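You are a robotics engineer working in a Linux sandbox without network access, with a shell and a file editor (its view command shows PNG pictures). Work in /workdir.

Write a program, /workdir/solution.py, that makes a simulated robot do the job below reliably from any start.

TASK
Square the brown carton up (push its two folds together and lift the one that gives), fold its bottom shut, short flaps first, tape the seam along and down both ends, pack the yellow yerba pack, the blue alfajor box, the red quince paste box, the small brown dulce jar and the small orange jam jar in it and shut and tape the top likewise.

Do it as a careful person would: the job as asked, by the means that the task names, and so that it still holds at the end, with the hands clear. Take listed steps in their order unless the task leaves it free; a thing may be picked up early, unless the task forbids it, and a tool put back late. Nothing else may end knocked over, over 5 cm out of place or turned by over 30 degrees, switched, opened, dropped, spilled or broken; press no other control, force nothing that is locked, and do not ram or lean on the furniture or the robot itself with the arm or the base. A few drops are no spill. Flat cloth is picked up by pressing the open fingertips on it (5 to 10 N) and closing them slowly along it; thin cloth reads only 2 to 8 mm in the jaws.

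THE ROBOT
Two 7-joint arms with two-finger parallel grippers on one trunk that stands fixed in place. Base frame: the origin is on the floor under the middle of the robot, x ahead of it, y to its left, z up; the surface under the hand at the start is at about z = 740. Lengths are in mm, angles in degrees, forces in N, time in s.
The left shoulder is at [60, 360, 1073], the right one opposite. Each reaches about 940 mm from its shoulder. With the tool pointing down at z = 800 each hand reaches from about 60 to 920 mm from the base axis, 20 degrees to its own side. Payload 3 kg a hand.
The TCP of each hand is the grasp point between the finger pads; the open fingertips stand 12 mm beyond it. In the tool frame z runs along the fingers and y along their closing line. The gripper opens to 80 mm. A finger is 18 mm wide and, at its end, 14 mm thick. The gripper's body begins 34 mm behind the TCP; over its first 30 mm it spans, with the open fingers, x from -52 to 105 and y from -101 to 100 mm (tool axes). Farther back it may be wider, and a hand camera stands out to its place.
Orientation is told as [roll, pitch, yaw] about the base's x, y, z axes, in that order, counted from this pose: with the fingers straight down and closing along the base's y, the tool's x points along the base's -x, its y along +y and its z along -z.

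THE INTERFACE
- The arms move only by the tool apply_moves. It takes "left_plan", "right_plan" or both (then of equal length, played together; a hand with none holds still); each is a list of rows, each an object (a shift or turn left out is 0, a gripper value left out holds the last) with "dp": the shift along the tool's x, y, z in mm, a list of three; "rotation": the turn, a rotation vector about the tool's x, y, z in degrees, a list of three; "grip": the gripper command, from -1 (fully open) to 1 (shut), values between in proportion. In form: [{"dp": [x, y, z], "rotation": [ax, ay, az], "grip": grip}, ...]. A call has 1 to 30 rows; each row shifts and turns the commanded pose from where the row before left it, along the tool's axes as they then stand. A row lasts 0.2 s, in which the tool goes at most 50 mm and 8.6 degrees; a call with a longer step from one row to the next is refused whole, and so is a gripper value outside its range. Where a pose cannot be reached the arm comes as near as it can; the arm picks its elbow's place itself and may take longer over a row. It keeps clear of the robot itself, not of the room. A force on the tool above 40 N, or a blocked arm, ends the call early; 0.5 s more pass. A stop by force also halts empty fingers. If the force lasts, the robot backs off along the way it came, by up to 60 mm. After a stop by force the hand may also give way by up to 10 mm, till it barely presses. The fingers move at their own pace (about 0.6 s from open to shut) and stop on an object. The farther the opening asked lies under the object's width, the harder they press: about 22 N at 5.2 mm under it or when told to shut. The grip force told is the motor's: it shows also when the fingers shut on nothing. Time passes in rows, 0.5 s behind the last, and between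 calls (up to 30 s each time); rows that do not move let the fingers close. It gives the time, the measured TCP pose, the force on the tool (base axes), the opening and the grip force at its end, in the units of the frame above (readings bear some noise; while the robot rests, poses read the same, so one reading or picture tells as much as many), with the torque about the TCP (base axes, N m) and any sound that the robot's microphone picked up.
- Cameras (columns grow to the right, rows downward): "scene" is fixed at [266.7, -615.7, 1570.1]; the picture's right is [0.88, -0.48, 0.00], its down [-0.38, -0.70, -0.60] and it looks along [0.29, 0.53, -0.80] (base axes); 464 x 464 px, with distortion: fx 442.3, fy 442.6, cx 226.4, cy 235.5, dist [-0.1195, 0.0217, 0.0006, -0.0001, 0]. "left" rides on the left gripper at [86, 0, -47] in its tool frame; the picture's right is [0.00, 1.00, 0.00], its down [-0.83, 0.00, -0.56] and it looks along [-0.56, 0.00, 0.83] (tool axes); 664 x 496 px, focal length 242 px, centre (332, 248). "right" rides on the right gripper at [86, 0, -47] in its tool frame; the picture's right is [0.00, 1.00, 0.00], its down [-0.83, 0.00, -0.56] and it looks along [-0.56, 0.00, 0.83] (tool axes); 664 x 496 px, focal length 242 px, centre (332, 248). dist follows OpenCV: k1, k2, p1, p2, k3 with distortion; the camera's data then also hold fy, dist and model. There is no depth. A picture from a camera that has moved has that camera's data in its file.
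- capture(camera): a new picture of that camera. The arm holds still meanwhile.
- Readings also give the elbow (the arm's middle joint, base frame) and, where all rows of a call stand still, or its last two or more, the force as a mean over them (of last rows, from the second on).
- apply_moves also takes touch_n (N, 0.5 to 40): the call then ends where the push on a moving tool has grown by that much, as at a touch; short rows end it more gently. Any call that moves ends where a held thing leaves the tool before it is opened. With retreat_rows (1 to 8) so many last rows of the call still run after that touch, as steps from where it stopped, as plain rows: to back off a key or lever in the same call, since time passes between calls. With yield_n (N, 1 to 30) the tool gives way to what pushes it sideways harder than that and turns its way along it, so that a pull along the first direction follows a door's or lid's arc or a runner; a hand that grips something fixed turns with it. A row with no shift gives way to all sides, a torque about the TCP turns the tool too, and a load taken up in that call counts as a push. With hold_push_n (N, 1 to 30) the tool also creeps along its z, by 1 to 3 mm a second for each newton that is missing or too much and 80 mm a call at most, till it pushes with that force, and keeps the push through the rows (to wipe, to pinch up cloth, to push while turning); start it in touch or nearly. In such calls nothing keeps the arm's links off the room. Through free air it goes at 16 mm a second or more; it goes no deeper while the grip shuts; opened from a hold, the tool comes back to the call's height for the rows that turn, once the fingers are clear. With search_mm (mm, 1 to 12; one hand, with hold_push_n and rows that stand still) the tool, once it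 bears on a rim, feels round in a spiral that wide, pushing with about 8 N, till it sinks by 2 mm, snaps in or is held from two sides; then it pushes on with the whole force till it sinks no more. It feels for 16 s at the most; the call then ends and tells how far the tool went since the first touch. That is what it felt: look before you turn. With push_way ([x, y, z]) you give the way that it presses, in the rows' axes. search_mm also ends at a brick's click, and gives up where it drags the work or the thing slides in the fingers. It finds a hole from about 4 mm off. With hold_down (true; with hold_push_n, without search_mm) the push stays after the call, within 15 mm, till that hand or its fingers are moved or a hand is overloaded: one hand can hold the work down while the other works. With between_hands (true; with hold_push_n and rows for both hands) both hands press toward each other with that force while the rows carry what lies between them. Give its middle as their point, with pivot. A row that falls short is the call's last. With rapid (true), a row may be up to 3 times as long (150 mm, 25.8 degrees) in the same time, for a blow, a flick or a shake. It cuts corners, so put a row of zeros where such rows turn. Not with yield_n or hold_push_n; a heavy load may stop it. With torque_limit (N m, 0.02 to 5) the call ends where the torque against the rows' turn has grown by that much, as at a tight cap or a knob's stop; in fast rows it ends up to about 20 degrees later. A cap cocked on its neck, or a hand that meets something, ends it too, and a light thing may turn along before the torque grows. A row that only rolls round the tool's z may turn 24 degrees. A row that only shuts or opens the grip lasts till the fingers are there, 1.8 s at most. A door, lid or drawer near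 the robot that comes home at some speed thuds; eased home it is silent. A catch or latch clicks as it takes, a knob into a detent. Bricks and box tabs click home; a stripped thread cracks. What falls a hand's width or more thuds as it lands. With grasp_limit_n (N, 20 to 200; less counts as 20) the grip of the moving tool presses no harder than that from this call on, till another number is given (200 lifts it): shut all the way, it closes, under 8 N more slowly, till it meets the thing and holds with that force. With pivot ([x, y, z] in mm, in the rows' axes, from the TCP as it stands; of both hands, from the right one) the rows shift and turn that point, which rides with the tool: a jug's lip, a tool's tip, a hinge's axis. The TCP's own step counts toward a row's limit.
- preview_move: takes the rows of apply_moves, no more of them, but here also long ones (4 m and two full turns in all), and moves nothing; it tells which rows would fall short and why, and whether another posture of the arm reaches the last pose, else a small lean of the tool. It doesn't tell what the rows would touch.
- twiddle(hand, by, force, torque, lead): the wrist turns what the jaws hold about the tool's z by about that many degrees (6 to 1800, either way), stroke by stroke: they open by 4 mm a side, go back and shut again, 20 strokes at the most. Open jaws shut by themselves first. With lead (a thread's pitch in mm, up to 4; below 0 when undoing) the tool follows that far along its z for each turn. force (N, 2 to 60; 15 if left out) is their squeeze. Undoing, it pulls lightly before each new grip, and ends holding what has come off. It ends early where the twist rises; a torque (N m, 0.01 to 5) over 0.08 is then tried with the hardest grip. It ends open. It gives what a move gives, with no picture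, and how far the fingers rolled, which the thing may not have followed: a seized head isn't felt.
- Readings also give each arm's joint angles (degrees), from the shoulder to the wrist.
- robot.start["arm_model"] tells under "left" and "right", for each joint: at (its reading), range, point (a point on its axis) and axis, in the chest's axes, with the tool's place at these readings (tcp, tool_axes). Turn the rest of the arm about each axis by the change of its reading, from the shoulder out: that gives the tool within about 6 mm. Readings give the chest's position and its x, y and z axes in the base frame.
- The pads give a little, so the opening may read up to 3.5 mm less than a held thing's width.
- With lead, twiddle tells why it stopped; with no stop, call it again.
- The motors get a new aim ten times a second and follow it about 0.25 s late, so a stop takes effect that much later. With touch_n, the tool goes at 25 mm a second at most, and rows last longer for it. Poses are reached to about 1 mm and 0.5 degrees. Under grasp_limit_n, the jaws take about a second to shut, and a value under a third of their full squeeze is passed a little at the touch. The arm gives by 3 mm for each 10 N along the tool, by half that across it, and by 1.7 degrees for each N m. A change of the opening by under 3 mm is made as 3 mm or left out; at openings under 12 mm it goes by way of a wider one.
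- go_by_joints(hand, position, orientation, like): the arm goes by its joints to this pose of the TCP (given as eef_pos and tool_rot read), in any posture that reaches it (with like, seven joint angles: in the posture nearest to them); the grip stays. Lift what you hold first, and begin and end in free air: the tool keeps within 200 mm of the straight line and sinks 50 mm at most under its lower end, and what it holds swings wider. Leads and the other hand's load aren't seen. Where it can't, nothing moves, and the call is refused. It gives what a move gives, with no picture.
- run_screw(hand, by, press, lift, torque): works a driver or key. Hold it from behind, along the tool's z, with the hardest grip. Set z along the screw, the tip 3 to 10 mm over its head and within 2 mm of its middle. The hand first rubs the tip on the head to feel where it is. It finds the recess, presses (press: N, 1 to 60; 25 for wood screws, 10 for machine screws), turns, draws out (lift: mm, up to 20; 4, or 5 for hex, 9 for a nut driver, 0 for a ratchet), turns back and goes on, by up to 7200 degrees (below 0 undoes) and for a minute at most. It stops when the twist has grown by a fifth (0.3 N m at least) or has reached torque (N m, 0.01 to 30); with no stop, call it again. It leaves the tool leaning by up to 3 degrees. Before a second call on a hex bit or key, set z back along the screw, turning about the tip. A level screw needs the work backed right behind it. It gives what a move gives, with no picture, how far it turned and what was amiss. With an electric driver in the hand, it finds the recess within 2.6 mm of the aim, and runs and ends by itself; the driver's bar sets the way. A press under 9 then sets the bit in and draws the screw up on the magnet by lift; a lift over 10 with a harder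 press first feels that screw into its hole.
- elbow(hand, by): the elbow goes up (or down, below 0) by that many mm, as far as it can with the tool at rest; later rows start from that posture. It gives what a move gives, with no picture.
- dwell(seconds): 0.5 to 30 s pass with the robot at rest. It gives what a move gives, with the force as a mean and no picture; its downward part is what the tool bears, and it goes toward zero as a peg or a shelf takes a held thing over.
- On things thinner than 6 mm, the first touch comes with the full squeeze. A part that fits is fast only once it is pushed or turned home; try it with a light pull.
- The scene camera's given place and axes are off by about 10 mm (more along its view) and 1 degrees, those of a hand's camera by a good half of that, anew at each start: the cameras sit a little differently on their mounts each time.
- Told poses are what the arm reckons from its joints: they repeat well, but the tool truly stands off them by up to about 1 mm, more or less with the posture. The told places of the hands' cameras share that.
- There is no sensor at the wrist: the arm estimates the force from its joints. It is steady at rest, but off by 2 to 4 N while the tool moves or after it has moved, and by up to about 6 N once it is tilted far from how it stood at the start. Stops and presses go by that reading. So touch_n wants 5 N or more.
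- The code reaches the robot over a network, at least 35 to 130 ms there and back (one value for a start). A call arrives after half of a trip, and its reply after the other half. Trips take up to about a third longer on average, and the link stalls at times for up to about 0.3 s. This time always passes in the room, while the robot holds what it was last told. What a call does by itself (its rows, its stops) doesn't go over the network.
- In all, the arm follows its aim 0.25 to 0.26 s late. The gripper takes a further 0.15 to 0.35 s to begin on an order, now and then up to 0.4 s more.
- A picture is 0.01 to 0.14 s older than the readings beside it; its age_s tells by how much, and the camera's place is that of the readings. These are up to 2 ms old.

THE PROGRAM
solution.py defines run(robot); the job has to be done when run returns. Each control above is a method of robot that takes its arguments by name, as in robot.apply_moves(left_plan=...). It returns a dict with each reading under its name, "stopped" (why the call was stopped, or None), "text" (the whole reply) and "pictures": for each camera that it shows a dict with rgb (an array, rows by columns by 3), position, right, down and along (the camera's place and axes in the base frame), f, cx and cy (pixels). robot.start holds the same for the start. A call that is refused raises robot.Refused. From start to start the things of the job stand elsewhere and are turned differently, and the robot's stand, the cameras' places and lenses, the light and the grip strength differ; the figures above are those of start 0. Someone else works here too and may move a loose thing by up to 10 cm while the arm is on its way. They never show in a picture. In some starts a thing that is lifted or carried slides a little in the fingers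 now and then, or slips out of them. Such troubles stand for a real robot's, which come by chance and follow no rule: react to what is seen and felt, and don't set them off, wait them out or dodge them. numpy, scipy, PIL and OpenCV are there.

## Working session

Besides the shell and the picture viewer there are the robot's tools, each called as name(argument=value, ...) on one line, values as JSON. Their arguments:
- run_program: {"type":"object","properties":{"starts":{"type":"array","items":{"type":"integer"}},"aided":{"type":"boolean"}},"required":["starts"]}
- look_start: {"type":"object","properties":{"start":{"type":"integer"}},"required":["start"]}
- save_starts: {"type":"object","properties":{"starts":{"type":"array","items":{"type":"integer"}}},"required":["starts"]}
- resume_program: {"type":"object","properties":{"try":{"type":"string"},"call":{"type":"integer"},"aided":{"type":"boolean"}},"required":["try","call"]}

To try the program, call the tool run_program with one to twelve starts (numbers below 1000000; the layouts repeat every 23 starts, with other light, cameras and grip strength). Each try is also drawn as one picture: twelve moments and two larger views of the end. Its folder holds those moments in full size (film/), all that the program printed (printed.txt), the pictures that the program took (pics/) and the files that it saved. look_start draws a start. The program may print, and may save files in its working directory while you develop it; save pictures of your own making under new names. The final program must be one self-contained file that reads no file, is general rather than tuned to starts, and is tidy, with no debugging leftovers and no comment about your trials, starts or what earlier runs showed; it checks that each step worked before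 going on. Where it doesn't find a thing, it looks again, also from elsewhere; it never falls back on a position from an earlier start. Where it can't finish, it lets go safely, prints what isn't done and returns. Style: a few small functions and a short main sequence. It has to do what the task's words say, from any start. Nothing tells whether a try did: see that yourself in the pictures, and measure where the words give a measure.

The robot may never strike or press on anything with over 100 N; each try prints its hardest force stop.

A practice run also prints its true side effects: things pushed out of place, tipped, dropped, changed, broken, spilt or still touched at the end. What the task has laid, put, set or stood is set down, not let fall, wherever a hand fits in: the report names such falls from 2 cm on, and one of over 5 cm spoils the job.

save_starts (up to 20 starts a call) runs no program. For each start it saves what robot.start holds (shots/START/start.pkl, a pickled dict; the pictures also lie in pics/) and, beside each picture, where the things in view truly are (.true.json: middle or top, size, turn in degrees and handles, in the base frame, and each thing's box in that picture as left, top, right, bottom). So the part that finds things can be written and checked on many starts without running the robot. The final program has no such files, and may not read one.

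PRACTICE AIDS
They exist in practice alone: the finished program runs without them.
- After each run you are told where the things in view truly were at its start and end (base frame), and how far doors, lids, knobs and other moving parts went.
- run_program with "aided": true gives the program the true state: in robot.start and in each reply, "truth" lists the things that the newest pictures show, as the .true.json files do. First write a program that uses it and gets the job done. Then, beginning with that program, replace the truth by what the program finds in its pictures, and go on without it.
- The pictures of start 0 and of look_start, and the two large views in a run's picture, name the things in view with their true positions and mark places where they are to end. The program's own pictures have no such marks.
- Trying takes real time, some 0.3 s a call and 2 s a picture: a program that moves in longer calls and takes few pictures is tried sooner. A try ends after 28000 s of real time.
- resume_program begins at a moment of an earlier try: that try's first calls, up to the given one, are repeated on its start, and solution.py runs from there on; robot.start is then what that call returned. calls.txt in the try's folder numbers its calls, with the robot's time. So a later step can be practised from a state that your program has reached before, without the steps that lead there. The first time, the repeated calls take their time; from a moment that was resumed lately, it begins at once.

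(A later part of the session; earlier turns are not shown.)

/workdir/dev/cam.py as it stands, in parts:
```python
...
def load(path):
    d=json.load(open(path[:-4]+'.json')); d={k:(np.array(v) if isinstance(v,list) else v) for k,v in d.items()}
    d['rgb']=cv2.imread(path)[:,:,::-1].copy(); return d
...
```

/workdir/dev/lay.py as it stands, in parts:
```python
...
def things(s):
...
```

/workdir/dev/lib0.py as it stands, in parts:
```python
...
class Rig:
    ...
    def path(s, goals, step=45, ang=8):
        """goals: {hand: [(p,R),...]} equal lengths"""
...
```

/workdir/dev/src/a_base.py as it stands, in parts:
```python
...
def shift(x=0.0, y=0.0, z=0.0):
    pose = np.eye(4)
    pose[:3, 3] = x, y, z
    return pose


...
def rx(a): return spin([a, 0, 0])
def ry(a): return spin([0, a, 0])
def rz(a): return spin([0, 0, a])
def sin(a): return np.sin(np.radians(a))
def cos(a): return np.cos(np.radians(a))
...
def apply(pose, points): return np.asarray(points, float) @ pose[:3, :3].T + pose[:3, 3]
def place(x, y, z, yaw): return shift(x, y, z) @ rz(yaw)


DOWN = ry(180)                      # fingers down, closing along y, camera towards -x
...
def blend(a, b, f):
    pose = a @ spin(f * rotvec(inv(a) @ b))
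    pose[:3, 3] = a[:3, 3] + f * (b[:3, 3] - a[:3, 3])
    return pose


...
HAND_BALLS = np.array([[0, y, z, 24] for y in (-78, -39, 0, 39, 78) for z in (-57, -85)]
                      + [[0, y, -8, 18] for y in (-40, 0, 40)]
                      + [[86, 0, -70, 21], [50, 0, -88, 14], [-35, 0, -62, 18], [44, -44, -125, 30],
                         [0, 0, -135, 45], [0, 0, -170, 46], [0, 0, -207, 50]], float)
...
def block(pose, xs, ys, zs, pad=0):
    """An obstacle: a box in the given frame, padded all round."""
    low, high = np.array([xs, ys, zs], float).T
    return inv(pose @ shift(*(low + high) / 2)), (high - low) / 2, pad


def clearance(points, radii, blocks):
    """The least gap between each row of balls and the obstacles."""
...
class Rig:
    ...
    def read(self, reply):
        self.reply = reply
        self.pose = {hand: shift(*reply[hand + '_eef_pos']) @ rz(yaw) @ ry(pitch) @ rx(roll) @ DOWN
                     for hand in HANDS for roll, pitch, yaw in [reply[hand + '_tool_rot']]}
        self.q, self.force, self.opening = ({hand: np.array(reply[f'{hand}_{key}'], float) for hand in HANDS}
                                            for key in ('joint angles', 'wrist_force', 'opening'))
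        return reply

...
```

```bash
cd /workdir; cat runs/059_start2/calls.txt | cut -c1-150; cat runs/059_start2/printed.txt | cut -c1-260; cat dev/v.py; cat dev/cam.py; cat dev/flap0.py dev/e14.py dev/e16.py
```

```text
1 1.4 s go_by_joints
2 2.7 s go_by_joints
3 3.6 s apply_moves
4 4.8 s apply_moves
5 6.7 s apply_moves
6 8.3 s apply_moves
7 9.6 s apply_moves
8 10.9 s apply_moves
9 12.2 s apply_moves
10 13.9 s go_by_joints
11 15.4 s go_by_joints
12 16.9 s go_by_joints
13 18.5 s go_by_joints
14 20.0 s go_by_joints
15 21.5 s go_by_joints
16 22.8 s go_by_joints
17 24.0 s go_by_joints
18 25.3 s apply_moves
19 26.3 s apply_moves
20 27.4 s apply_moves
21 28.8 s go_by_joints
22 30.2 s go_by_joints
23 31.7 s go_by_joints
24 32.5 s apply_moves
25 34.1 s apply_moves
26 35.4 s apply_moves
27 36.6 s apply_moves
28 37.6 s apply_moves
29 38.9 s apply_moves
30 40.5 s apply_moves
31 42.8 s apply_moves
32 44.8 s apply_moves
33 46.2 s apply_moves
34 48.7 s apply_moves
35 51.1 s apply_moves
36 52.8 s apply_moves
37 54.3 s apply_moves
38 56.2 s go_by_joints
39 57.7 s go_by_joints
40 59.2 s go_by_joints
41 60.9 s go_by_joints
42 62.6 s go_by_joints
43 64.3 s go_by_joints
44 65.9 s apply_moves
45 67.4 s go_by_joints
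46 68.9 s go_by_joints
47 69.7 s apply_moves
48 71.2 s apply_moves
49 73.0 s apply_moves
50 74.2 s apply_moves
51 75.9 s apply_moves
52 77.9 s apply_moves
53 79.4 s apply_moves
54 81.2 s apply_moves
55 82.8 s apply_moves
56 84.1 s apply_moves
57 88.2 s apply_moves
58 89.6 s apply_moves
59 91.2 s apply_moves
60 93.3 s apply_moves
61 95.3 s apply_moves
62 97.0 s apply_moves
63 102.8 s apply_moves
64 108.5 s dwell
65 134.1 s dwell
66 134.2 s capture
67 134.4 s capture
68 134.6 s capture
dragged ([538.0, -219.0, 742.0], -86.0, 0) 2.0 [-0. -1.  2.] [ 0.  1. -1.]
([21, 38], [64, 11]) ([38, 43], [86, 0]) ([37], [68])
3 ([540.0, -217.0, 742.0], -86.0, 0) 2.0 [0. 4. 2.] [ 1. -6.  0.]
4 ([541.0, -218.0, 742.0], -86.0, 0) 2.3 [-3. 18.  6.] [  2. -20.   0.]
5 ([541.0, -219.0, 742.0], -86.0, 0) 6.5 [-5. 20.  8.] [  2. -21.  -0.]
6 ([541.0, -223.0, 742.0], -86.0, 0) 15.5 [ 0. 15.  4.] [  1. -11.  -0.]
9 ([545.0, -285.0, 744.0], -86.0, 1) 56.1 [-1.  6.  0.] [ 0. -4.  0.]
12 ([544.0, -286.0, 742.0], -86.0, 0) 15.0 [-2. -2.  2.] [ 1.  1. -1.]
on ([544.0, -286.0, 742.0], -86.0, 0) 15.0 [-0. -0.  2.] [ 0. -0.  2.]
6 ([546.0, -303.0, 742.0], -86.0, 0) 14.0 [-1.  3.  2.] [-0. -1. -1.]
7 ([550.0, -337.0, 743.0], -85.0, 1) 14.2 [2. 2. 0.] [-1.  1. -1.]
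8 ([553.0, -364.0, 745.0], -85.0, 1) 14.4 [0. 1. 1.] [-1.  0.  0.]
9 ([554.0, -378.0, 746.0], -85.0, 2) 15.0 [-0.  1. -1.] [ 0. -2.  1.]
clear ([554.0, -378.0, 742.0], -85.0, 0) 15.0 [-0.  0.  1.] [0. 0. 2.]
([554.0, -378.0, 742.0], -85.0, 0) 15.0 [-0.  0.  2.] [-1. -1.  0.]
([554.0, -378.0, 742.0], -85.0, 0) 15.0 [-0.  0.  2.] [-1. -2.  1.]
([554.0, -378.0, 742.0], -85.0, 0) 15.0 [-0.  0.  2.] [-0. -2.  1.]
([554.0, -378.0, 742.0], -85.0, 0) 15.0 [-1.  0.  2.] [ 0. -0.  2.]
([554.0, -378.0, 742.0], -85.0, 0) 15.0 [-1.  1.  2.] [-0.  0.  2.]
rest ([554.0, -378.0, 742.0], -85.0, 0) 15.0 [-1.  0.  2.] [-1.  1. -0.]
rest ([554.0, -378.0, 742.0], -85.0, 0) 15.0 [-1.  1.  2.] [-1.  1. -0.]
#!/usr/bin/env python3
"""v.py out cols scale files... ; file spec: path[:x0,y0,x1,y1][@r]"""
import sys,cv2,numpy as np,os
out,cols,sc=sys.argv[1],int(sys.argv[2]),float(sys.argv[3])
ims=[]
for f in sys.argv[4:]:
    rot=f.endswith('@r'); f=f[:-2] if rot else f
    box=None
    if ':' in f: f,b=f.split(':'); box=[int(x) for x in b.split(',')]
    im=cv2.imread(f)
    if box: im=im[box[1]:box[3],box[0]:box[2]]
    if rot: im=im[::-1,::-1]
    im=cv2.resize(np.ascontiguousarray(im),None,fx=sc,fy=sc,interpolation=cv2.INTER_CUBIC if sc>1 else cv2.INTER_AREA)
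    cv2.putText(im,os.path.basename(f)[:-4],(3,14),0,0.5,(0,255,255),1)
    ims.append(im)
H=max(i.shape[0] for i in ims);W=max(i.shape[1] for i in ims)
ims=[cv2.copyMakeBorder(i,0,H-i.shape[0],0,W-i.shape[1],0) for i in ims]
while len(ims)%cols: ims.append(np.zeros_like(ims[0]))
cv2.imwrite(out,np.vstack([np.hstack(ims[r:r+cols]) for r in range(0,len(ims),cols)]))
import json,cv2,numpy as np
def load(path):
    d=json.load(open(path[:-4]+'.json')); d={k:(np.array(v) if isinstance(v,list) else v) for k,v in d.items()}
    d['rgb']=cv2.imread(path)[:,:,::-1].copy(); return d
def project(c,P):
    P=np.asarray(P,float)-c['position']; z=P@c['along']; x=P@c['right']/z; y=P@c['down']/z
    if 'dist' in c and c['dist'] is not None:
        k1,k2,p1,p2,k3=c['dist']; r=x*x+y*y; s=1+k1*r+k2*r*r+k3*r**3
        x,y=x*s+2*p1*x*y+p2*(r+2*x*x), y*s+p1*(r+2*y*y)+2*p2*x*y
    return np.stack([c['cx']+c['f']*x,c['cy']+c.get('fy',c['f'])*y],-1)
def ortho(c,o,ex,ey,xr,yr,res,grid=10):
    xs=np.arange(xr[0],xr[1],res); ys=np.arange(yr[1],yr[0],-res)
    P=np.asarray(o,float)+xs[None,:,None]*np.asarray(ex,float)+ys[:,None,None]*np.asarray(ey,float)
    uv=(project(c,P)-0.5).astype(np.float32)
    im=cv2.remap(c['rgb'],uv[...,0],uv[...,1],cv2.INTER_CUBIC)
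    if grid:
        ov=im.copy()
        for x in np.arange(np.ceil(xr[0]/grid)*grid,xr[1],grid):
            i=int(round((x-xr[0])/res)); cv2.line(ov,(i,0),(i,im.shape[0]),(0,255,255),1)
        for y in np.arange(np.ceil(yr[0]/grid)*grid,yr[1],grid):
            i=int(round((yr[1]-y)/res)); cv2.line(ov,(0,i),(im.shape[1],i),(0,255,255),1)
        im=cv2.addWeighted(im,0.75,ov,0.25,0)
        for x in np.arange(np.ceil(xr[0]/grid/2)*grid*2,xr[1],grid*2):
            cv2.putText(im,'%d'%x,(int((x-xr[0])/res)+1,10),0,0.35,(255,255,255),1)
        for y in np.arange(np.ceil(yr[0]/grid/2)*grid*2,yr[1],grid*2):
            cv2.putText(im,'%d'%y,(1,int((yr[1]-y)/res)-2),0,0.35,(255,255,255),1)
    return im
def save(p,im): cv2.imwrite(p,im[:,:,::-1])
def flaps(rep):
    out = []
    for t in rep.get('truth', []):
        n = t['name']
        if n == 'brown carton': out.append(f"C{[round(x) for x in t['centre']]} y{t['yaw']:.0f} t{t['tilt']}")
        elif n == 'brown carton left wall': out.append(f"w={t['now']:.0f}")
        elif n.startswith('brown carton') and n.endswith('flap'): out.append(n.split()[3][0].upper() + n.split()[2][0] + f"={t['now']:.0f}")
    return ' '.join(sorted(out))
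def FF(g): return f"{g.force('left').round(0)} {g.force('right').round(0)}"
def short_pose(c, e, s, cam, r, phi, lam=22, mu=20, H=919):
    n = np.cross(Z, e); f = np.radians(phi)
    P = np.array([c[0], c[1], H]) + s * e * 121.5 + r * (-s * np.sin(f) * e + np.cos(f) * Z) + 2 * (s * np.cos(f) * e + np.sin(f) * Z) - cam * n * 10
    R = turn(n, s * mu) @ turn(e, cam * lam) @ frame(-Z, cam * n)
    k = np.sign(R[:, 1] @ (-s * e))
    return P - R @ np.array([-7, k * 50, 11.]), R
def long_pose(c, e, s, r, phi, mu=30, H=923, along=0):
    n = np.cross(Z, e) * s; f = np.radians(phi)
    P = np.array([c[0], c[1], H]) + e * along + n * 81.75 + r * (-np.sin(f) * n + np.cos(f) * Z) + 2 * (np.cos(f) * n + np.sin(f) * Z)
    R = turn(np.cross(Z, n), mu) @ frame(-Z, n)
    k = np.clip((phi - 30) / 60, 0, 1)
    return P - R @ np.array([-9 + 16 * k, 0, 11.]), R
def run(robot):
    g = Rig(robot)
    c0 = np.array([541, -191, 0.]); c1 = np.array([490, -190, 0.])
    def at(f, z): 
        T = turn(Z, 50 + 25 * f); return (c0 + (c1 - c0) * f + T @ np.array([0, 81, z]), T @ down(0))
    g.move(left=[at(0, 1030), at(0, 985)], step=25); g.grip('left', 0)
    rep = g.move(left=[at(f, 986) for f in np.linspace(0, 1, 8)], step=15); print(FF(g), flaps(rep))
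    g.grip('left', 30); g.move(left=at(1, 1080))
    rep = robot.capture(camera='left'); print(flaps(rep))
    e = turn(Z, 75) @ np.array([1, 0, 0.])
    def both(r, phi, dz=0, **k): return {h: (lambda p, R: (p + Z * dz, R))(*short_pose(c1, e, s, 1, r, phi, lam=0, mu=30)) for h, s in (('left', 1), ('right', -1))}
    g.move(**both(60, -30, 120), grip=-1)
    g.move(**both(60, -30), step=25); jj(g); print(FF(g))
    robot.capture(camera='scene')
    for phi in (0, 15, 30, 50, 70, 90):
        rep = g.move(**both(55 if phi < 40 else 48, phi), step=7); print(phi, FF(g), flaps(rep))
    robot.capture(camera='scene')
    rep = g.move(**seq([both(48, p) for p in (70, 50, 30, 10)]), step=7); print('back', FF(g), flaps(rep))
    rep = g.move(**seq([both(48, p) for p in (30, 50, 70, 90)] + [both(47, 105)]), step=7); print(105, FF(g), flaps(rep))
    rep = g.move(**both(45, 120), step=5); print(120, FF(g), flaps(rep))
    rep = g.move(**seq([both(48, p) for p in (100, 70, 50, 30)] + [both(58, 30, 100)]), step=10); print('back', FF(g), flaps(rep))
    print(flaps(robot.dwell(seconds=10)))
    print(flaps(robot.capture(camera='scene')))
def run(robot):
    g = Rig(robot)
    c0 = np.array([489, -187, 0.]); c1 = np.array([530, -190, 0.]); e = turn(Z, 32) @ np.array([1, 0, 0.])
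    def both(r, phi, dz=0, **k): return {h: (lambda p, R: (p + Z * dz, R))(*long_pose(c1, e, s, r, phi)) for h, s in (('left', 1), ('right', -1))}
    g.move(left=(g.pose('left')[0] + [0, 40, 110], None), right=(g.pose('right')[0] + [0, -40, 110], None))
    g.move(left=(g.pose('left')[0] + [0, 20, 30], None), right=(g.pose('right')[0] + [60, -200, 50], None), grip=0)
    def at(f, z): 
        T = turn(Z, 76 - 44 * f); return (c0 + (c1 - c0) * f + T @ np.array([0, 81, z]), T @ down(0))
    g.move(left=[at(0, 1080), at(0, 1030), at(0, 985)], step=25); g.grip('left', 0)
    rep = g.move(left=[at(f, 986) for f in np.linspace(0, 1, 12)], step=15); print(FF(g), flaps(rep))
    g.grip('left', 30); g.move(left=at(1, 1080))
    P = both(60, -25, 130)
    for h in ('left', 'right'): joints_to(g, h, *P[h])
    g.move(**both(60, -25), step=25, grip=-0.5)
    rep = g.move(**seq([both(55 if phi < 40 else 48, phi) for phi in (0, 15, 30, 50, 70, 85, 94)]), step=7); print(FF(g), flaps(rep))
    robot.dwell(seconds=10)
    rep = g.move(**seq([both(48, p) for p in (70, 50, 30)] + [both(58, 20, 100), both(120, -50, 100)]), step=15); print('back', FF(g), flaps(rep))
    joints_to(g, 'right', *look_pose(np.array([520, -560, 1020.]), [540, -560, 740], [-1, 0, 0]))
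    t = truth(robot.capture(camera='right'), 'red tape gun')
    c = np.array(t['centre']); G = turn(Z, t['yaw']); P = c + G @ pg; R = G @ Tg
    g.move(right=(P + Z * 60, R), grip=-0.3); g.move(right=(P, R), step=15); g.grip('right', 0)
    g.move(right=(P + Z * 300, R), step=30)
    RL = down(32); H = c1 - e * 70
    joints_to(g, 'left', H + Z * 1060, RL)
    g.move(left=(H + Z * 990, RL), grip=-0.25); rep = g.move(left=(H + Z * 934, RL), step=6); print(FF(g), flaps(rep))
    rep = g.move(left=(H + Z * 931, RL), step=6); print(FF(g), flaps(rep))
    joints_to(g, 'right', *gp(c1 + e * 160 + Z * 1000, 0, -e)); jj(g)
    rep = g.move(right=gp(c1 + e * 150 + Z * 878, 0, -e), step=20); print(FF(g), flaps(rep), slip(g, rep))
    robot.capture(camera='left'); robot.capture(camera='right'); rep = robot.capture(camera='scene'); print(names(rep))
```

```bash
cd /workdir; python3 - <<'E'
import json
d=json.load(open('shots/2/pics/000_scene.true.json')) if __import__('os').path.exists('shots/2/pics/000_scene.true.json') else None
import os
print(os.listdir('shots/2'), os.listdir('shots/2/pics'))
for t in (d if isinstance(d,list) else d.get('things',d)): print(json.dumps(t)[:330])
E
cat dev/lay.py dev/s1.py; ls runs | tail -30
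```

```text
['start.pkl', 'pics'] ['000_scene.png', '000_left.json', '000_left.png', '000_scene.json', '000_scene.true.json', '000_right.true.json', '000_right.png', '000_left.true.json', '000_right.json']
{"name": "brown carton", "centre": [560.0, -235.0, 742.0], "size": [240.0, 101.0, 4.0], "yaw": -90.0, "tilt": 0, "foot_top_z": [740.0, 743.0]}
{"name": "yellow yerba pack", "centre": [721.0, 64.0, 775.0], "size": [115.0, 55.0, 60.0], "yaw": -112.0, "tilt": 0, "foot_top_z": [745.0, 805.0], "box": [77, 267, 138, 307]}
{"name": "brown carton inside", "top": [515.0, -235.0, 823.0], "size": [228.0, 148.0], "yaw": -90.0}
{"name": "blue alfajor box", "centre": [806.0, 29.0, 771.0], "size": [110.0, 52.0, 52.0], "yaw": -112.0, "tilt": 0, "foot_top_z": [745.0, 797.0], "box": [71, 234, 126, 276]}
{"name": "red quince paste box", "centre": [596.0, 115.0, 767.0], "size": [75.0, 32.0, 45.0], "yaw": -112.0, "tilt": 0, "foot_top_z": [745.0, 790.0], "box": [105, 334, 144, 356]}
{"name": "small brown dulce jar", "centre": [671.0, 140.0, 779.0], "size": [51.0, 51.0, 68.0], "yaw": -112.0, "tilt": 0, "foot_top_z": [745.0, 812.0]}
{"name": "small orange jam jar", "centre": [632.0, 44.0, 779.0], "size": [51.0, 51.0, 68.0], "yaw": -112.0, "tilt": 0, "foot_top_z": [745.0, 812.0], "box": [125, 299, 152, 328]}
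{"name": "brown carton front bottom flap", "centre": [469.0, -235.0, 742.0], "handles": [[436.0, -196.0, 742.0]], "moves": "turns", "axis": [0.0, 1.0, 0.0], "pivot": [509.0, -235.0, 742.0], "now": 0.0, "shut_open": [90.0, 0.0], "box": [232, 265, 325, 337]}
{"name": "brown carton left bottom flap", "centre": [473.0, -195.0, 748.0], "handles": [[440.0, -221.0, 749.0]], "moves": "turns", "axis": [0.0, -1.0, 0.03], "pivot": [513.0, -195.0, 748.0], "now": 0.0, "shut_open": [90.0, 0.0], "box": [230, 265, 303, 335]}
{"name": "brown carton back bottom flap", "centre": [469.0, -395.0, 751.0], "handles": [[436.0, -434.0, 751.0]], "moves": "turns", "axis": [0.0, -1.0, 0.0], "pivot": [509.0, -395.0, 751.0], "now": 0.0, "shut_open": [90.0, 0.0], "box": [282, 210, 343, 289]}
{"name": "brown carton left wall", "centre": [560.0, -195.0, 748.0], "moves": "turns", "axis": [-1.0, 0.0, 0.0], "pivot": [560.0, -275.0, 749.0], "now": 2.0, "shut_open": [90.0, 0.0], "box": [202, 236, 279, 310]}
{"name": "brown carton back wall", "centre": [560.0, -395.0, 751.0], "moves": "turns", "axis": [-1.0, 0.0, 0.0], "pivot": [560.0, -515.0, 749.0], "now": 178.0, "shut_open": [90.0, 0.0], "box": [251, 191, 342, 265]}
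{"name": "brown carton front top flap", "centre": [651.0, -235.0, 742.0], "handles": [[684.0, -235.0, 742.0]], "moves": "turns", "axis": [0.0, -1.0, 0.0], "pivot": [611.0, -235.0, 742.0], "now": 0.0, "shut_open": [90.0, 0.0], "box": [180, 213, 252, 272]}
{"name": "brown carton left top flap", "centre": [647.0, -195.0, 748.0], "handles": [[680.0, -195.0, 748.0]], "moves": "turns", "axis": [0.0, 1.0, -0.03], "pivot": [607.0, -195.0, 748.0], "now": 0.0, "shut_open": [90.0, 0.0], "box": [181, 215, 252, 279]}
{"name": "brown carton back top flap", "centre": [651.0, -395.0, 751.0], "handles": [[684.0, -395.0, 751.0]], "moves": "turns", "axis": [0.0, 1.0, 0.0], "pivot": [611.0, -395.0, 751.0], "now": 0.0, "shut_open": [90.0, 0.0], "box": [230, 158, 310, 235]}
{"name": "green parts tray", "centre": [709.0, 69.0, 746.0], "size": [200.0, 300.0, 13.0], "yaw": -112.0, "tilt": 0, "foot_top_z": [740.0, 753.0], "box": [58, 230, 171, 359]}
import json,glob,numpy as np,cv2,os
def things(s):
    T={}
    for f in glob.glob(f'/workdir/shots/{s}/pics/*.true.json'):
        for t in json.load(open(f))['things']: T[t['name']]=t
    f=f'/workdir/runs/006_start{s}/T.json'
    if os.path.exists(f):
        J=json.load(open(f))
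        for t in (J.values() if isinstance(J,dict) else J): T.setdefault(t['name'],t)
    return T
if __name__=='__main__':
    tiles=[]
    for s in range(23):
        T=things(s); im=np.full((250,330,3),255,np.uint8)
        def px(p): return (int(round((450-p[1])/4)),int(round((1050-p[0])/4)))
        def rect(c,yaw,x0,x1,y0,y1,col):
            a=np.radians(yaw);u=np.array([np.cos(a),np.sin(a)]);v=np.array([-u[1],u[0]])
            cv2.polylines(im,[np.array([px(np.array(c[:2])+u*x+v*y) for x,y in ((x0,y0),(x1,y0),(x1,y1),(x0,y1))])],True,col,1)
        for x in range(200,1001,200): cv2.line(im,px((x,450)),px((x,-900)),(230,230,230))
        cv2.line(im,px((0,0)),px((1100,0)),(230,230,230))
        for y in (360,-360): cv2.circle(im,px((60,y)),15,(0,0,0),1)
        row=[s]
        for n,t in T.items():
            if n=='brown carton': rect(t['centre'],t['yaw'],-120,280,-130,130,(0,80,160)); row.append(('C',t['centre'][:2],t['yaw']))
            elif n in('green parts tray','carton leaflet','red tape gun','yellow yerba pack','blue alfajor box','red quince paste box','small brown dulce jar','small orange jam jar'):
                a,b=t['size'][:2]; rect(t['centre'],t['yaw'],-a/2,a/2,-b/2,b/2,{'g':(0,150,0),'c':(150,0,150),'r':(0,0,255)}.get(n[0],(200,100,0)))
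                if n in('carton leaflet',): row.append((n[:3],t['centre'][:2],t['yaw']))
        cv2.putText(im,str(s),(3,14),0,0.5,(0,0,0),1); cv2.rectangle(im,(0,0),(329,249),(0,0,0)); tiles.append(im)
    tiles.append(np.zeros_like(im))
    cv2.imwrite('/workdir/dev/a.png',np.vstack([np.hstack(tiles[i:i+4]) for i in range(0,24,4)]))
def view(cam,yaw,pitch):
    R=turn(Z,yaw)@turn([0,1,0],pitch)@R0
    return np.array(cam,float)-R@np.array([86,0,-47.]),R
V={'right':[((400,-300,1250),0,15),((560,-600,1200),90,10),((540,-130,1200),-70,0),((380,-330,1130),20,-10)],
   'left':[((400,200,1250),0,15),((580,20,1200),70,0),((600,400,1200),-90,10),((380,180,1130),-30,-10)]}
def run(robot):
    g = Rig(robot); T = {}
    def note(rep):
        for t in rep.get('truth', []): T[t['name']] = t
    note(robot.start)
    for k in range(4):
        g.move(left=view(*V['left'][k]), right=view(*V['right'][k]))
        for c in ('left', 'right') + (('scene',) if k == 0 else ()): note(robot.capture(camera=c))
    json.dump(T, open('T.json', 'w'))
034_start5
034_start6
034_start7
034_start8
034_start9
035_start2
036_start2
037_start2
038_start2
039_start2
040_start2
041_start2
042_start2
043_start2
044_start2
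045_start2
046_start2
047_start2
048_start2
049_start2
050_start2
051_start2
052_start2
053_start2
054_start2
055_start2
056_start2
057_start2
058_start2
059_start2
```

View /workdir/runs/059_start2/film.png

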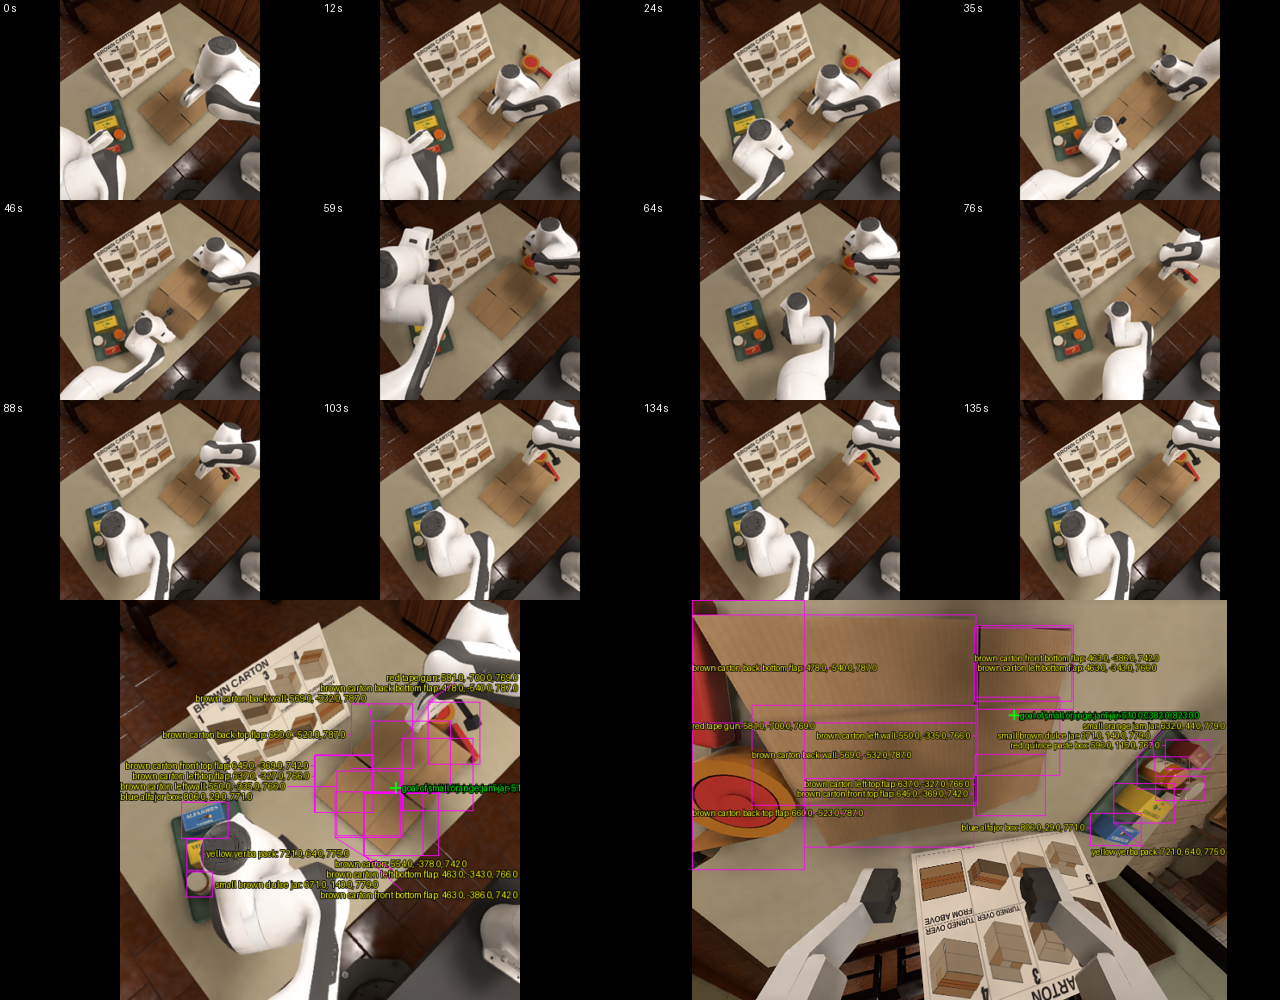

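```bash
cd /workdir; for r in 015 016 017 018 019 020 021 022; do echo "== $r"; ls -d runs/${r}_* ; cut -c1-170 runs/${r}_*/printed.txt | head -22; done 2>/dev/null | head -150
```

```text
== 015
runs/015_start2
0 763 [-0.6  1.6 11.3] gun in tool [-45.  18.   0.]
   [1.2 1.5 9.7] gun in tool [-45.  17.  -0.] th=2.0 tilt=0 C=[560.0, -235.0, 742.0]
-30 759 [ 1.3 -0.2  9.5] gun in tool [-45.  18.  -1.]
   [2.7 1.8 6.4] gun in tool [-44.  17.  -0.] th=2.0 tilt=0 C=[560.0, -235.0, 742.0]
0 763 [-0.4  0.8 11.2] gun in tool [-45.  17.  -0.]
   [-4.4  0.4  7.5] gun in tool [-44.  18.  -0.] th=2.0 tilt=0 C=[560.0, -235.0, 742.0]
time: 82.5
left_eef_pos: [556.7, -124.4, 866.4]
left_tool_rot: [0.3, -20.2, -103.7]
left_wrist_force: [-1.1, 0.1, 0.8]
left_torque: [0.15, -0.06, -0.24]
left_opening: 79.9
left_grip_force: 0.1
left_joint angles: [18.2, 39.5, 26.2, 101.5, 3.5, 33.3, -68.6]
left_elbow: [294.0, 244.9, 1270.1]
right_eef_pos: [662.4, -195.5, 948.5]
right_tool_rot: [-84.6, 89.8, -174.7]
right_wrist_force: [-4.2, -0.3, 3.5]
right_torque: [-0.45, 0.63, -0.41]
right_opening: 21.8
right_grip_force: 39.4
right_joint angles: [-23.7, 39.0, 22.5, 106.7, 76.9, 82.4, 38.2]
== 016
runs/016_start2
th=6.5 tilt=0 C=[561.0, -235.0, 742.0]
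15 0 [-1.2 10.8  1.4] [  1.8 -10.2  -0.6] th=15.7 tilt=0 C=[560.0, -235.0, 742.0]
30 0 [-0.8  6.   2.1] [-0.1 -5.9  1. ] th=30.9 tilt=0 C=[560.0, -235.0, 742.0]
45 3 [-1.4  4.  -1.2] [ 1.4 -2.7 -0.1] th=44.6 tilt=2 C=[560.0, -235.0, 746.0]
60 12 [-0.3  1.6 -1. ] [-0.3 -4.6 -1.2] th=59.9 tilt=11 C=[560.0, -237.0, 765.0]
75 22 [-1.   0.1 -0.9] [ 0.4 -1.6 -0.8] th=74.7 tilt=21 C=[560.0, -244.0, 785.0]
90 30 [-0.3  0.6 -1.9] [-0.8 -1.9 -0.5] th=90.1 tilt=29 C=[560.0, -251.0, 801.0]
105 35 [-1.1  1.8 -1.4] [-0.7 -3.1 -0.1] th=95.4 tilt=21 C=[560.0, -268.0, 834.0]
118 38 [-1.3  1.1 -1.4] [-0.6 -2.6  0.6] th=117.8 tilt=38 C=[560.0, -257.0, 815.0]
130 40 [-1.4  1.1 -0.7] [ 0.2 -1.1  0. ] th=130.0 tilt=40 C=[560.0, -250.0, 819.0]
140 42 [ 0.4 14.6 -2.2] [ -0.6 -17.1   1.4] th=135.0 tilt=42 C=[562.0, -236.0, 822.0]
133 48 [-0.2  1.3 -1.3] [-1.1  0.1  1.6] th=133.5 tilt=48 C=[560.0, -232.0, 831.0]
125 55 [-0.2 -0.4 -1.8] [-0.5 -0.5  1.4] th=124.1 tilt=56 C=[560.0, -222.0, 840.0]
118 62 [-0.2 -1.6 -1.1] [ 0.4 -0.6  1.4] th=117.1 tilt=63 C=[560.0, -219.0, 848.0]
112 70 [-0.7  2.2 -0.6] [-0.9  0.8  0.9] th=110.6 tilt=70 C=[560.0, -219.0, 855.0]
106 80 [-1.5  1.1  1.8] [-1.  -1.4  0.3] th=104.5 tilt=80 C=[560.0, -231.0, 860.0]
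[-1.6  1.2  1.6] th=105.0 tilt=80 C=[559.0, -231.0, 860.0]
5 [-1.4  0.9  1.6] th=103.5 tilt=80 C=[559.0, -232.0, 860.0]
12 [-1.   0.3  1.4] th=99.8 tilt=79 C=[559.0, -234.0, 860.0]
25 [-1.6  0.2  0.8] th=80.5 tilt=80 C=[560.0, -239.0, 862.0]
60 [-1.6  0.2  0.8] th=78.1 tilt=78 C=[560.0, -234.0, 861.0]
85 [2.3 0.4 1.9] th=83.1 tilt=83 C=[560.0, -245.0, 862.0]
== 017
runs/017_start2
    q [86.5, 40.4, -46.5, 111.4, 143.4, 42.9, -180.7] [-50.4, 18.5, 19.5, 129.7, 68.2, 67.8, -194.6]
92 [ 0.5 -0.2 -1.1] [-0.6 -1.8  0.6] C[560.0, -231.0, 860.0] y-90.0 t76 bw=104 ftf=0 Bbf=0 Btf=0 fbf=0 lw=76 rw=76 ltf=0 rbf=1 rtf=0
88 [1.6 2.4 0.1] [-1.9 -5.   1.3] C[560.0, -232.0, 860.0] y-90.0 t78 bw=102 ftf=0 Bbf=0 Btf=0 fbf=0 lw=78 rw=78 ltf=0 rbf=1 rtf=0
85 [1.2 2.6 0.9] [-1.5 -3.9  1.2] C[561.0, -232.0, 861.0] y-93.0 t80 bw=100 Btf=0 ftf=0 fbf=0 Bbf=0 rw=80 lw=80 rtf=0 ltf=0 lbf=0
82 [ 0.   3.9 -1.5] [-1.3 -4.9  0.1] C[550.0, -230.0, 873.0] y-95.0 t85 bw=98 Btf=0 ftf=0 fbf=0 Bbf=0 rw=82 lw=82 rtf=0 ltf=0 rbf=1
80 [0.2 1.8 0.3] [-1.1 -2.8  1.1] C[554.0, -230.0, 892.0] y-96.0 t84 bw=107 Btf=0 ftf=0 fbf=0 Bbf=0 rw=73 rtf=0 lw=73 rbf=1 ltf=0
[-1.9  1.8 -0.7] [-1.3 -2.9  0.8] C[549.0, -236.0, 901.0] y-94.0 t85 bw=108 ftf=0 Btf=0 fbf=0 lw=72 Bbf=0 ltf=0 lbf=0 rw=72 rtf=0
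[-1.5 -0.1 -1.6] [-0.2 -3.1  1.3] C[545.0, -221.0, 889.0] y-93.0 t79 bw=111 ftf=0 Btf=0 lw=69 fbf=0 ltf=0 Bbf=0 lbf=0 rw=69 rtf=0
    q [76.1, 40.3, -36.3, 100.3, 111.7, 42.7, -133.3] [-41.0, 14.2, 22.2, 130.7, 58.0, 64.4, -156.9]
[-1.1  1.8 -2.3] [-0.9 -3.9  2.9] C[518.0, -214.0, 877.0] y-85.0 t72 ftf=0 bw=115 Btf=0 ltf=0 lw=65 Bbf=0 fbf=0 lbf=0 rw=65 rtf=0
    q [67.7, 40.9, -35.3, 97.7, 97.1, 62.4, -102.4] [-36.1, 20.5, 20.1, 120.7, 43.3, 76.0, -122.5]
[-1.6 13.1 -2.8] [  1.6 -15.5   6. ] C[522.0, -203.0, 874.0] y-100.0 t68 bw=117 ftf=0 lw=63 ltf=0 Btf=-3 Bbf=0 fbf=0 lbf=0 rw=63 rtf=5
    q [57.6, 45.5, -32.9, 91.3, 93.2, 84.0, -79.4] [-32.3, 30.1, 18.1, 108.3, 37.1, 91.9, -93.7]
  STOP 13 stopped in row 6 (right hand): the force on the tool passed its limit at 40 N (the readings are from after the stop); the commanded pose is now the measured one
  short 13 left 29.0 8.0 [64.3, 36.5, -29.2, 110.3, 113.5, 63.5, -86.8]
  short 13 right 29.3 8.8 [-25.5, 46.9, 19.5, 83.1, 20.8, 106.6, -95.9]
[-2.   3.3 -1.2] [ 4.1 -3.2  6.2] C[511.0, -205.0, 864.0] y-77.0 t66 bw=118 Btf=0 ftf=1 lw=62 ltf=-1 Bbf=0 fbf=0 lbf=0 rw=62 rtf=3
    q [64.3, 36.5, -29.2, 110.3, 113.5, 63.5, -86.8] [-25.5, 46.9, 19.5, 83.1, 20.8, 106.6, -95.9]
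  STOP 14 stopped in row 11 (right hand): the force on the tool passed its limit at 42 N (the readings are from after the stop); the commanded pose is now the measured on
  short 14 left 12.3 3.2 [65.6, 37.3, -26.8, 112.2, 121.4, 58.9, -90.0]
  short 14 right 21.3 2.0 [-23.0, 53.7, 20.1, 74.8, 16.1, 111.3, -98.7]
[-2.7  6.6 -2.1] [ 0.6 -7.1  7.1] C[492.0, -213.0, 866.0] y-72.0 t59 bw=127 ftf=2 Btf=-3 lw=53 ltf=-1 Bbf=0 fbf=0 rw=53 rtf=6 lbf=0
== 018
runs/018_start2
lean 0 z 743.0 [-6.9  2.  22.1] [ 559.9 -429.2  762.9]
  free [-10.1   0.5  19.5] th=2.0 tilt=2 C=[576.0, -236.0, 746.0]
  free [ 8.   0.6 14.5] th=2.0 tilt=2 C=[567.0, -236.0, 746.0]
[-5.7  5.  20.4]
lean 0 z 747.5 [-3.7 -0.5 14.3] [ 560.2 -429.   765.2]
  held [  0.7 -10.3  12.5] th=2.0 tilt=0 C=[567.0, -237.0, 742.0]
  held [  0.9 -10.9  10.7] th=2.0 tilt=0 C=[567.0, -237.0, 742.0]
  held [ 1.2 11.1 11.9] th=2.0 tilt=0 C=[568.0, -240.0, 742.0]
lean 30 z 747.5 [-3.8  2.3 16.6] [ 560.4 -418.5  767.8]
  held [-1.7 -9.8 12.4] th=2.0 tilt=0 C=[568.0, -239.0, 742.0]
  held [  0.1 -10.3  13. ] th=2.0 tilt=0 C=[568.0, -238.0, 742.0]
  held [ 0.6 11.7 14.3] th=2.0 tilt=0 C=[568.0, -240.0, 742.0]
lean 20 z 747.5 [-4.8 -2.  15.4] [ 559.9 -424.9  767.7]
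  held [  0.  -10.5  12.5] th=2.0 tilt=0 C=[568.0, -238.0, 742.0]
  held [ -0.3 -11.2  12. ] th=2.0 tilt=0 C=[568.0, -238.0, 742.0]
  held [-2.8  9.4 11.8] th=2.0 tilt=0 C=[568.0, -239.0, 742.0]
== 019
runs/019_start2
90 [-1.   0.4  0.4] F[560.0, -232.0, 860.0] B[561.0, -395.0, 861.0] y-90.0 t77 th77
87 [-0.1  0.7 -0.6] F[560.0, -234.0, 860.0] B[561.0, -397.0, 861.0] y-90.0 t78 th78
85 [-0.1  0.4 -0.9] F[560.0, -236.0, 861.0] B[561.0, -399.0, 862.0] y-90.0 t79 th79
83 [-0.8  2.2 -0.9] F[560.0, -237.0, 861.0] B[561.0, -400.0, 862.0] y-90.0 t79 th79
81 [-0.8  2.6 -0.4] F[561.0, -236.0, 873.0] B[561.0, -399.0, 862.0] y-90.0 t78 th74
79 [-0.8  2.  -1. ] F[561.0, -235.0, 887.0] B[561.0, -397.0, 861.0] y-90.0 t77 th67
   F[560.0, -236.0, 887.0] B[561.0, -397.0, 861.0] y-90.0 t77 th67
 up [-0.7  1.4 -0.4] F[560.0, -239.0, 888.0] B[561.0, -401.0, 862.0] y-90.0 t79 th69
   F[560.0, -239.0, 890.0] B[561.0, -400.0, 862.0] y-90.0 t78 th68
 rel F[561.0, -244.0, 854.0] B[561.0, -408.0, 856.0] y-90.0 t68 th68
90 [ 2.9  5.4 -0.5] F[563.0, -252.0, 857.0] B[559.0, -415.0, 859.0] y-91.0 t72 th72
87 [2.3 6.4 0.7] F[564.0, -252.0, 858.0] B[559.0, -415.0, 859.0] y-92.0 t74 th74
85 [ 3.2  8.8 -0.3] F[564.0, -252.0, 858.0] B[559.0, -415.0, 860.0] y-92.0 t74 th74
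83 [ 3.8 13.4  0.4] F[565.0, -252.0, 859.0] B[559.0, -415.0, 860.0] y-92.0 t75 th75
81 [ 2.6 15.8  0.9] F[566.0, -251.0, 859.0] B[559.0, -415.0, 860.0] y-93.0 t75 th75
79 [ 4.  18.4  0.7] F[567.0, -251.0, 859.0] B[559.0, -415.0, 861.0] y-93.0 t76 th76
   F[567.0, -251.0, 859.0] B[559.0, -415.0, 861.0] y-93.0 t76 th76
 up [ 1.  10.4 -0.5] F[564.0, -244.0, 874.0] B[560.0, -408.0, 878.0] y-92.0 t88 th90
   F[564.0, -244.0, 875.0] B[560.0, -408.0, 879.0] y-91.0 t88 th90
 rel F[565.0, -234.0, 862.0] B[560.0, -397.0, 863.0] y-92.0 t83 th83
== 020
runs/020_start2
tipc lean 10 z 747.0 [np.float64(0.6), np.float64(4.2), np.float64(6.9), np.float64(9.5), np.float64(11.7)]
    [ -0.5 -10.2   8.7] [ 0.1 13.  11.8]
tipc lean 22 z 747.0 [np.float64(-0.3), np.float64(3.4), np.float64(6.3), np.float64(9.0), np.float64(12.2)]
    [ -0.5 -13.1   9.3] [-1.4  9.3 11.6]
tipb lean 25 z 748.5 [np.float64(-0.1), np.float64(3.2), np.float64(6.0), np.float64(11.0)]
    [-0.3 -6.9  8.2] [-0.2  9.3 10.5]
tipb lean 35 z 748.5 [np.float64(1.9), np.float64(4.8), np.float64(7.9), np.float64(13.2)]
    [-1.5 -9.1 10.1] [ 0.1  8.3 10.5]
tipb lean 42 z 748.5 [np.float64(1.8), np.float64(5.4), np.float64(8.4), np.float64(14.1)]
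    [-2.3 -8.9 11.4] [-1.7  6.6 13.4]
tipb lean 50 z 748.5 [np.float64(2.0), np.float64(5.0), np.float64(7.7), np.float64(13.7)]
    [-0.5 -1.2  9.3] [-0.7  2.1 12.3]
== 021
runs/021_start2
0 2 -1N dz-1 z861 y-90 t76 th76 | 3N dz-1 z861 y-90 t77 th77 | 7N dz-1 z861 y-90 t77 th77 | 11N dz-1 z861 y-90 t77 th77 | up 7N dz-3 z881 y-89 t89 th90 | rel dz-1 z863 y-
0 10 2N dz-1 z861 y-90 t77 th77 | 4N dz-1 z861 y-90 t77 th77 | 9N dz-1 z861 y-90 t78 th78 | 12N dz-1 z862 y-90 t78 th78 | up 10N dz-2 z881 y-90 t81 th81 | rel dz-1 z861 y
-45 10 6N dz-1 z862 y-90 t79 th79 | 9N dz-1 z863 y-91 t81 th81 | 10N dz-1 z863 y-91 t83 th83 | 13N dz-1 z863 y-91 t83 th83 | up 10N dz-3 z882 y-90 t89 th90 | rel dz-1 z86
  short 26 left 18.3 6.7 [-20.4, 99.8, 85.5, 102.7, 61.1, -7.6, -207.4]
  short 26 right 13.5 4.9 [-52.8, 36.8, 26.3, 121.0, 60.0, 76.4, -196.5]
  short 27 left 9.8 6.0 [-20.3, 98.4, 85.0, 102.8, 61.6, -7.8, -206.3]
-45 20 2N dz-1 z863 y-92 t81 th81 | 4N dz-1 z863 y-92 t83 th83 | 7N dz-1 z863 y-92 t83 th83 | 9N dz-1 z864 y-92 t87 th86 | up 7N dz-1 z882 y-74 t89 th89 | rel dz-1 z863 y
0 20 2N dz-1 z861 y-91 t76 th76 | 2N dz-1 z861 y-91 t77 th77 | 4N dz4 z861 y-91 t77 th75 | 3N dz20 z860 y-91 t75 th68 | up 3N dz17 z858 y-91 t71 th65 | rel dz-2 z856 y-91
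-45 30 7N dz-1 z858 y-93 t72 th72 | 2N dz11 z861 y-101 t78 th74 | 3N dz21 z863 y-97 t82 th74 | 3N dz32 z862 y-98 t81 th69 | up 0N dz34 z863 y-98 t82 th69 | rel dz-1 z860 
0 30 10N dz-1 z860 y-103 t75 th75 | 12N dz-1 z860 y-101 t74 th74 | 3N dz11 z859 y-92 t73 th68 | 4N dz22 z858 y-91 t72 th63 | up 1N dz18 z871 y-70 t70 th63 | rel dz-2 z854
== 022
runs/022_start2
    q [19.9, 30.7, 13.1, 111.7, 112.1, 66.7, -58.1] [-36.5, 34.0, -0.3, 104.9, 60.8, 113.2, -55.2]
88 [ 1.2  6.1 -0.2] [-2.  -8.8  3.3] Bbf=0 Btf=0 C[560.0, -231.0, 861.0] y-90.0 t79 bw=101 fbf=0 ftf=0 lbf=0 ltf=0 lw=79 rbf=1 rw=79
83 [-0.9  7.2  3.5] [ -1.6 -13.5   3.8] Bbf=0 Btf=0 C[561.0, -230.0, 862.0] y-90.0 t82 bw=98 fbf=0 ftf=0 lbf=0 ltf=0 lw=82 rbf=1 rw=82
79.5 [-2.2  8.4  3.6] [  0.2 -14.1   5. ] Bbf=0 Btf=0 C[561.0, -227.0, 863.0] y-90.0 t87 bw=93 fbf=0 ftf=0 lbf=0 ltf=0 lw=87 rbf=1 rw=87
[-2.2  8.2 -1.6] [-1.4 -9.6 -0.3] Bbf=0 Btf=0 C[562.0, -224.0, 928.0] y-99.0 t90 bw=89 fbf=0 ftf=0 lbf=0 ltf=0 lw=91 rbf=1 rw=91
[ 2.   6.7 -1.4] [ -0.8 -10.4   0.5] Bbf=0 Btf=0 C[559.0, -149.0, 935.0] y-180.0 t90 bw=90 fbf=0 ftf=0 lbf=0 ltf=0 lw=90 rbf=1 rw=90
    q [15.3, 41.1, 18.3, 102.9, 108.3, 63.7, 30.2] [-22.3, 33.1, 2.8, 115.1, 72.2, 99.3, 30.8]
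[-0.8  9.2  0.9] [-0.9 -7.8  7.5] Bbf=0 Btf=0 C[559.0, -148.0, 871.0] y-180.0 t90 bw=90 fbf=0 ftf=0 lbf=0 ltf=0 lw=90 rbf=1 rw=90
[ 0.3  0.  -3.5] [ 0.   2.  -0.5] Bbf=0 Btf=0 C[558.0, -149.0, 871.0] y-180.0 t90 bw=90 fbf=0 ftf=0 lbf=0 ltf=0 lw=90 rbf=1 rtf=0 rw=90
    q [13.1, 13.9, 14.8, 114.4, 86.9, 54.2, 57.4] [-21.3, 14.1, -5.4, 111.7, 59.2, 98.7, 46.7]
```

```bash
cd /workdir/dev; cat > src/t_square.py <<'E'
def drag_plan(start, end):
    press = shift(0, -80, 16.5) @ DOWN
    return [shift(0, 0, 90) @ start @ press, shift(0, 0, 20) @ start @ press, *(blend(start, end, f) @ press for f in np.linspace(0, 1, 5)), shift(0, 0, 90) @ end @ press]
def slid(angle): return 160 * (1 - cos(min(angle, 90)))
def stop_pose(angle, gap=0, up=0):
    """The edges of both left fingertips against the fold that stays on the table."""
    lean = max(4, angle - 58)
    return shift(0, 120 - slid(angle) + gap, 3 + 18 * sin(lean - 4) + up) @ rx(-lean) @ rz(-90) @ DOWN @ shift(9, 0, -12)
def straddle(angle, gap=0, up=0):
    """The outer finger of the open right hand behind the fold that rises, the inner one over the wall next to it."""
    lean = np.interp(angle, (6, 30), (8, 12)); depth = 80 * sin(lean) - np.interp(angle, (45, 80), (2, -2.5))
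    y = -120 - slid(angle) - 160 * cos(angle) - gap - (max(0, (3.5 - (depth - 3.5) * cos(angle)) / sin(angle)) if angle > 45 else 0)
    return shift(0, y, max(3, 160 * sin(angle) + 3.5 - depth) + up) @ rx(lean) @ DOWN @ shift(0, 40, -12)
def square_plan(flat):
    steps = [(0, 12, 100), (0, 12, 14), (0, 12, 0), (0, -1, 0), (2, -7, 0), (6, -8, 0), (15, -5, 0), (30, -3, 0), (45, -1, 0), (60, 0, 0), (75, 0, 0), (85, 0, 0), (93, 0, 0)]
    left = [stop_pose(*s) for s in steps] + [stop_pose(93, 25, 25), stop_pose(80, 70, 130), stop_pose(70, 170, 230)]
    right = [straddle(*s) for s in steps] + [straddle(93)] * 3
    return {'left': [flat @ p for p in left], 'right': [flat @ p for p in right]}
E
cat > k8.py <<'E'
import sys,json,numpy as np
for f in ('a_base','t_clamp','t_square'): exec(open(f'/workdir/dev/src/{f}.py').read())
from lay import things
np.set_printoptions(suppress=True,precision=1,linewidth=200)
ITEMS=['yellow yerba pack','blue alfajor box','red quince paste box','small brown dulce jar','small orange jam jar']
def layout(s):
    T=things(s)
    try: T.update(json.load(open(f'/workdir/runs/034_start{s}/T.json')))
    except Exception: pass
    return T
def fr(t,z=740): return place(*t['centre'][:2],z,t['yaw'])
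def obst(T):
    B=[]
    for n in ITEMS+['green parts tray']:
        if n in T:
            t=T[n]; a,b,c=np.array(t['size'])/2
            B.append(block(fr(t),(-a,a),(-b,b),(0,t['foot_top_z'][1]-740)))
    g=fr(T['red tape gun'])
    B+=[block(g,(-153,-20),(-30,-4),(0,45)),block(g,(-19,89),(-45,63),(0,58)),block(g,(80,153),(-63,10),(0,58))]
    return B
if __name__=='__main__':
  for s in range(12):
    T=layout(s); B=obst(T); c=T['brown carton']; L=T['carton leaflet']
    if s==0: print(L, [k for k in T if 'carton' not in k])
    foot=L['centre'][0]-96
    B.append(block(place(foot,L['centre'][1],740,0)@ry(36),(0,150),(-210,210),(0,328)))
    P=square_plan(np.eye(4)); loc=np.vstack([apply(p,HAND_BALLS[:,:3]) for h in P for p in P[h][1:13]]); rad=np.tile(HAND_BALLS[:,3],24)
    out=np.array([(x,y,5) for x in np.linspace(-130,130,14) for y in np.linspace(-280,120,21) if abs(x)==130 or y in(-280,120)],float)
    res=[]
    for x in range(int(foot-420),int(foot-130),15):
        for y in range(-320,-60,10):
            for yaw in range(-30,31,10):
                F=place(x,y,740,yaw)
                g=min(clearance(apply(F,loc),rad,B),clearance(apply(F,out),np.zeros(len(out)),B))
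                res.append((round(float(g)),x,y,yaw))
    res.sort(reverse=True); r=[q for q in res if q[1]>foot-330]
    print(s,round(foot),c['centre'][:2],c['yaw']+90,res[0],r[0],max(q for q in r if abs(q[3])<=10))
E
python3 k8.py
```

```text
{'name': 'carton leaflet', 'centre': [813.0, -251.0, 873.0], 'size': [420.0, 193.0, 265.0], 'yaw': -93.0, 'tilt': 0, 'foot_top_z': [740.0, 1005.0]} ['yellow yerba pack', 'blue alfajor box', 'red quince paste box', 'small brown dulce jar', 'small orange jam jar', 'green parts tray', 'red tape gun']
0 717 [521.0, -183.0] -34.0 (100, 297, -110, -10) (55, 462, -160, -30) (55, 402, -100, 0)Traceback (most recent call last):
  File "/workdir/dev/k8.py", line 23, in <module>
    T=layout(s); B=obst(T); c=T['brown carton']; L=T['carton leaflet']
                                                   ~^^^^^^^^^^^^^^^^^^
KeyError: 'carton leaflet'
```

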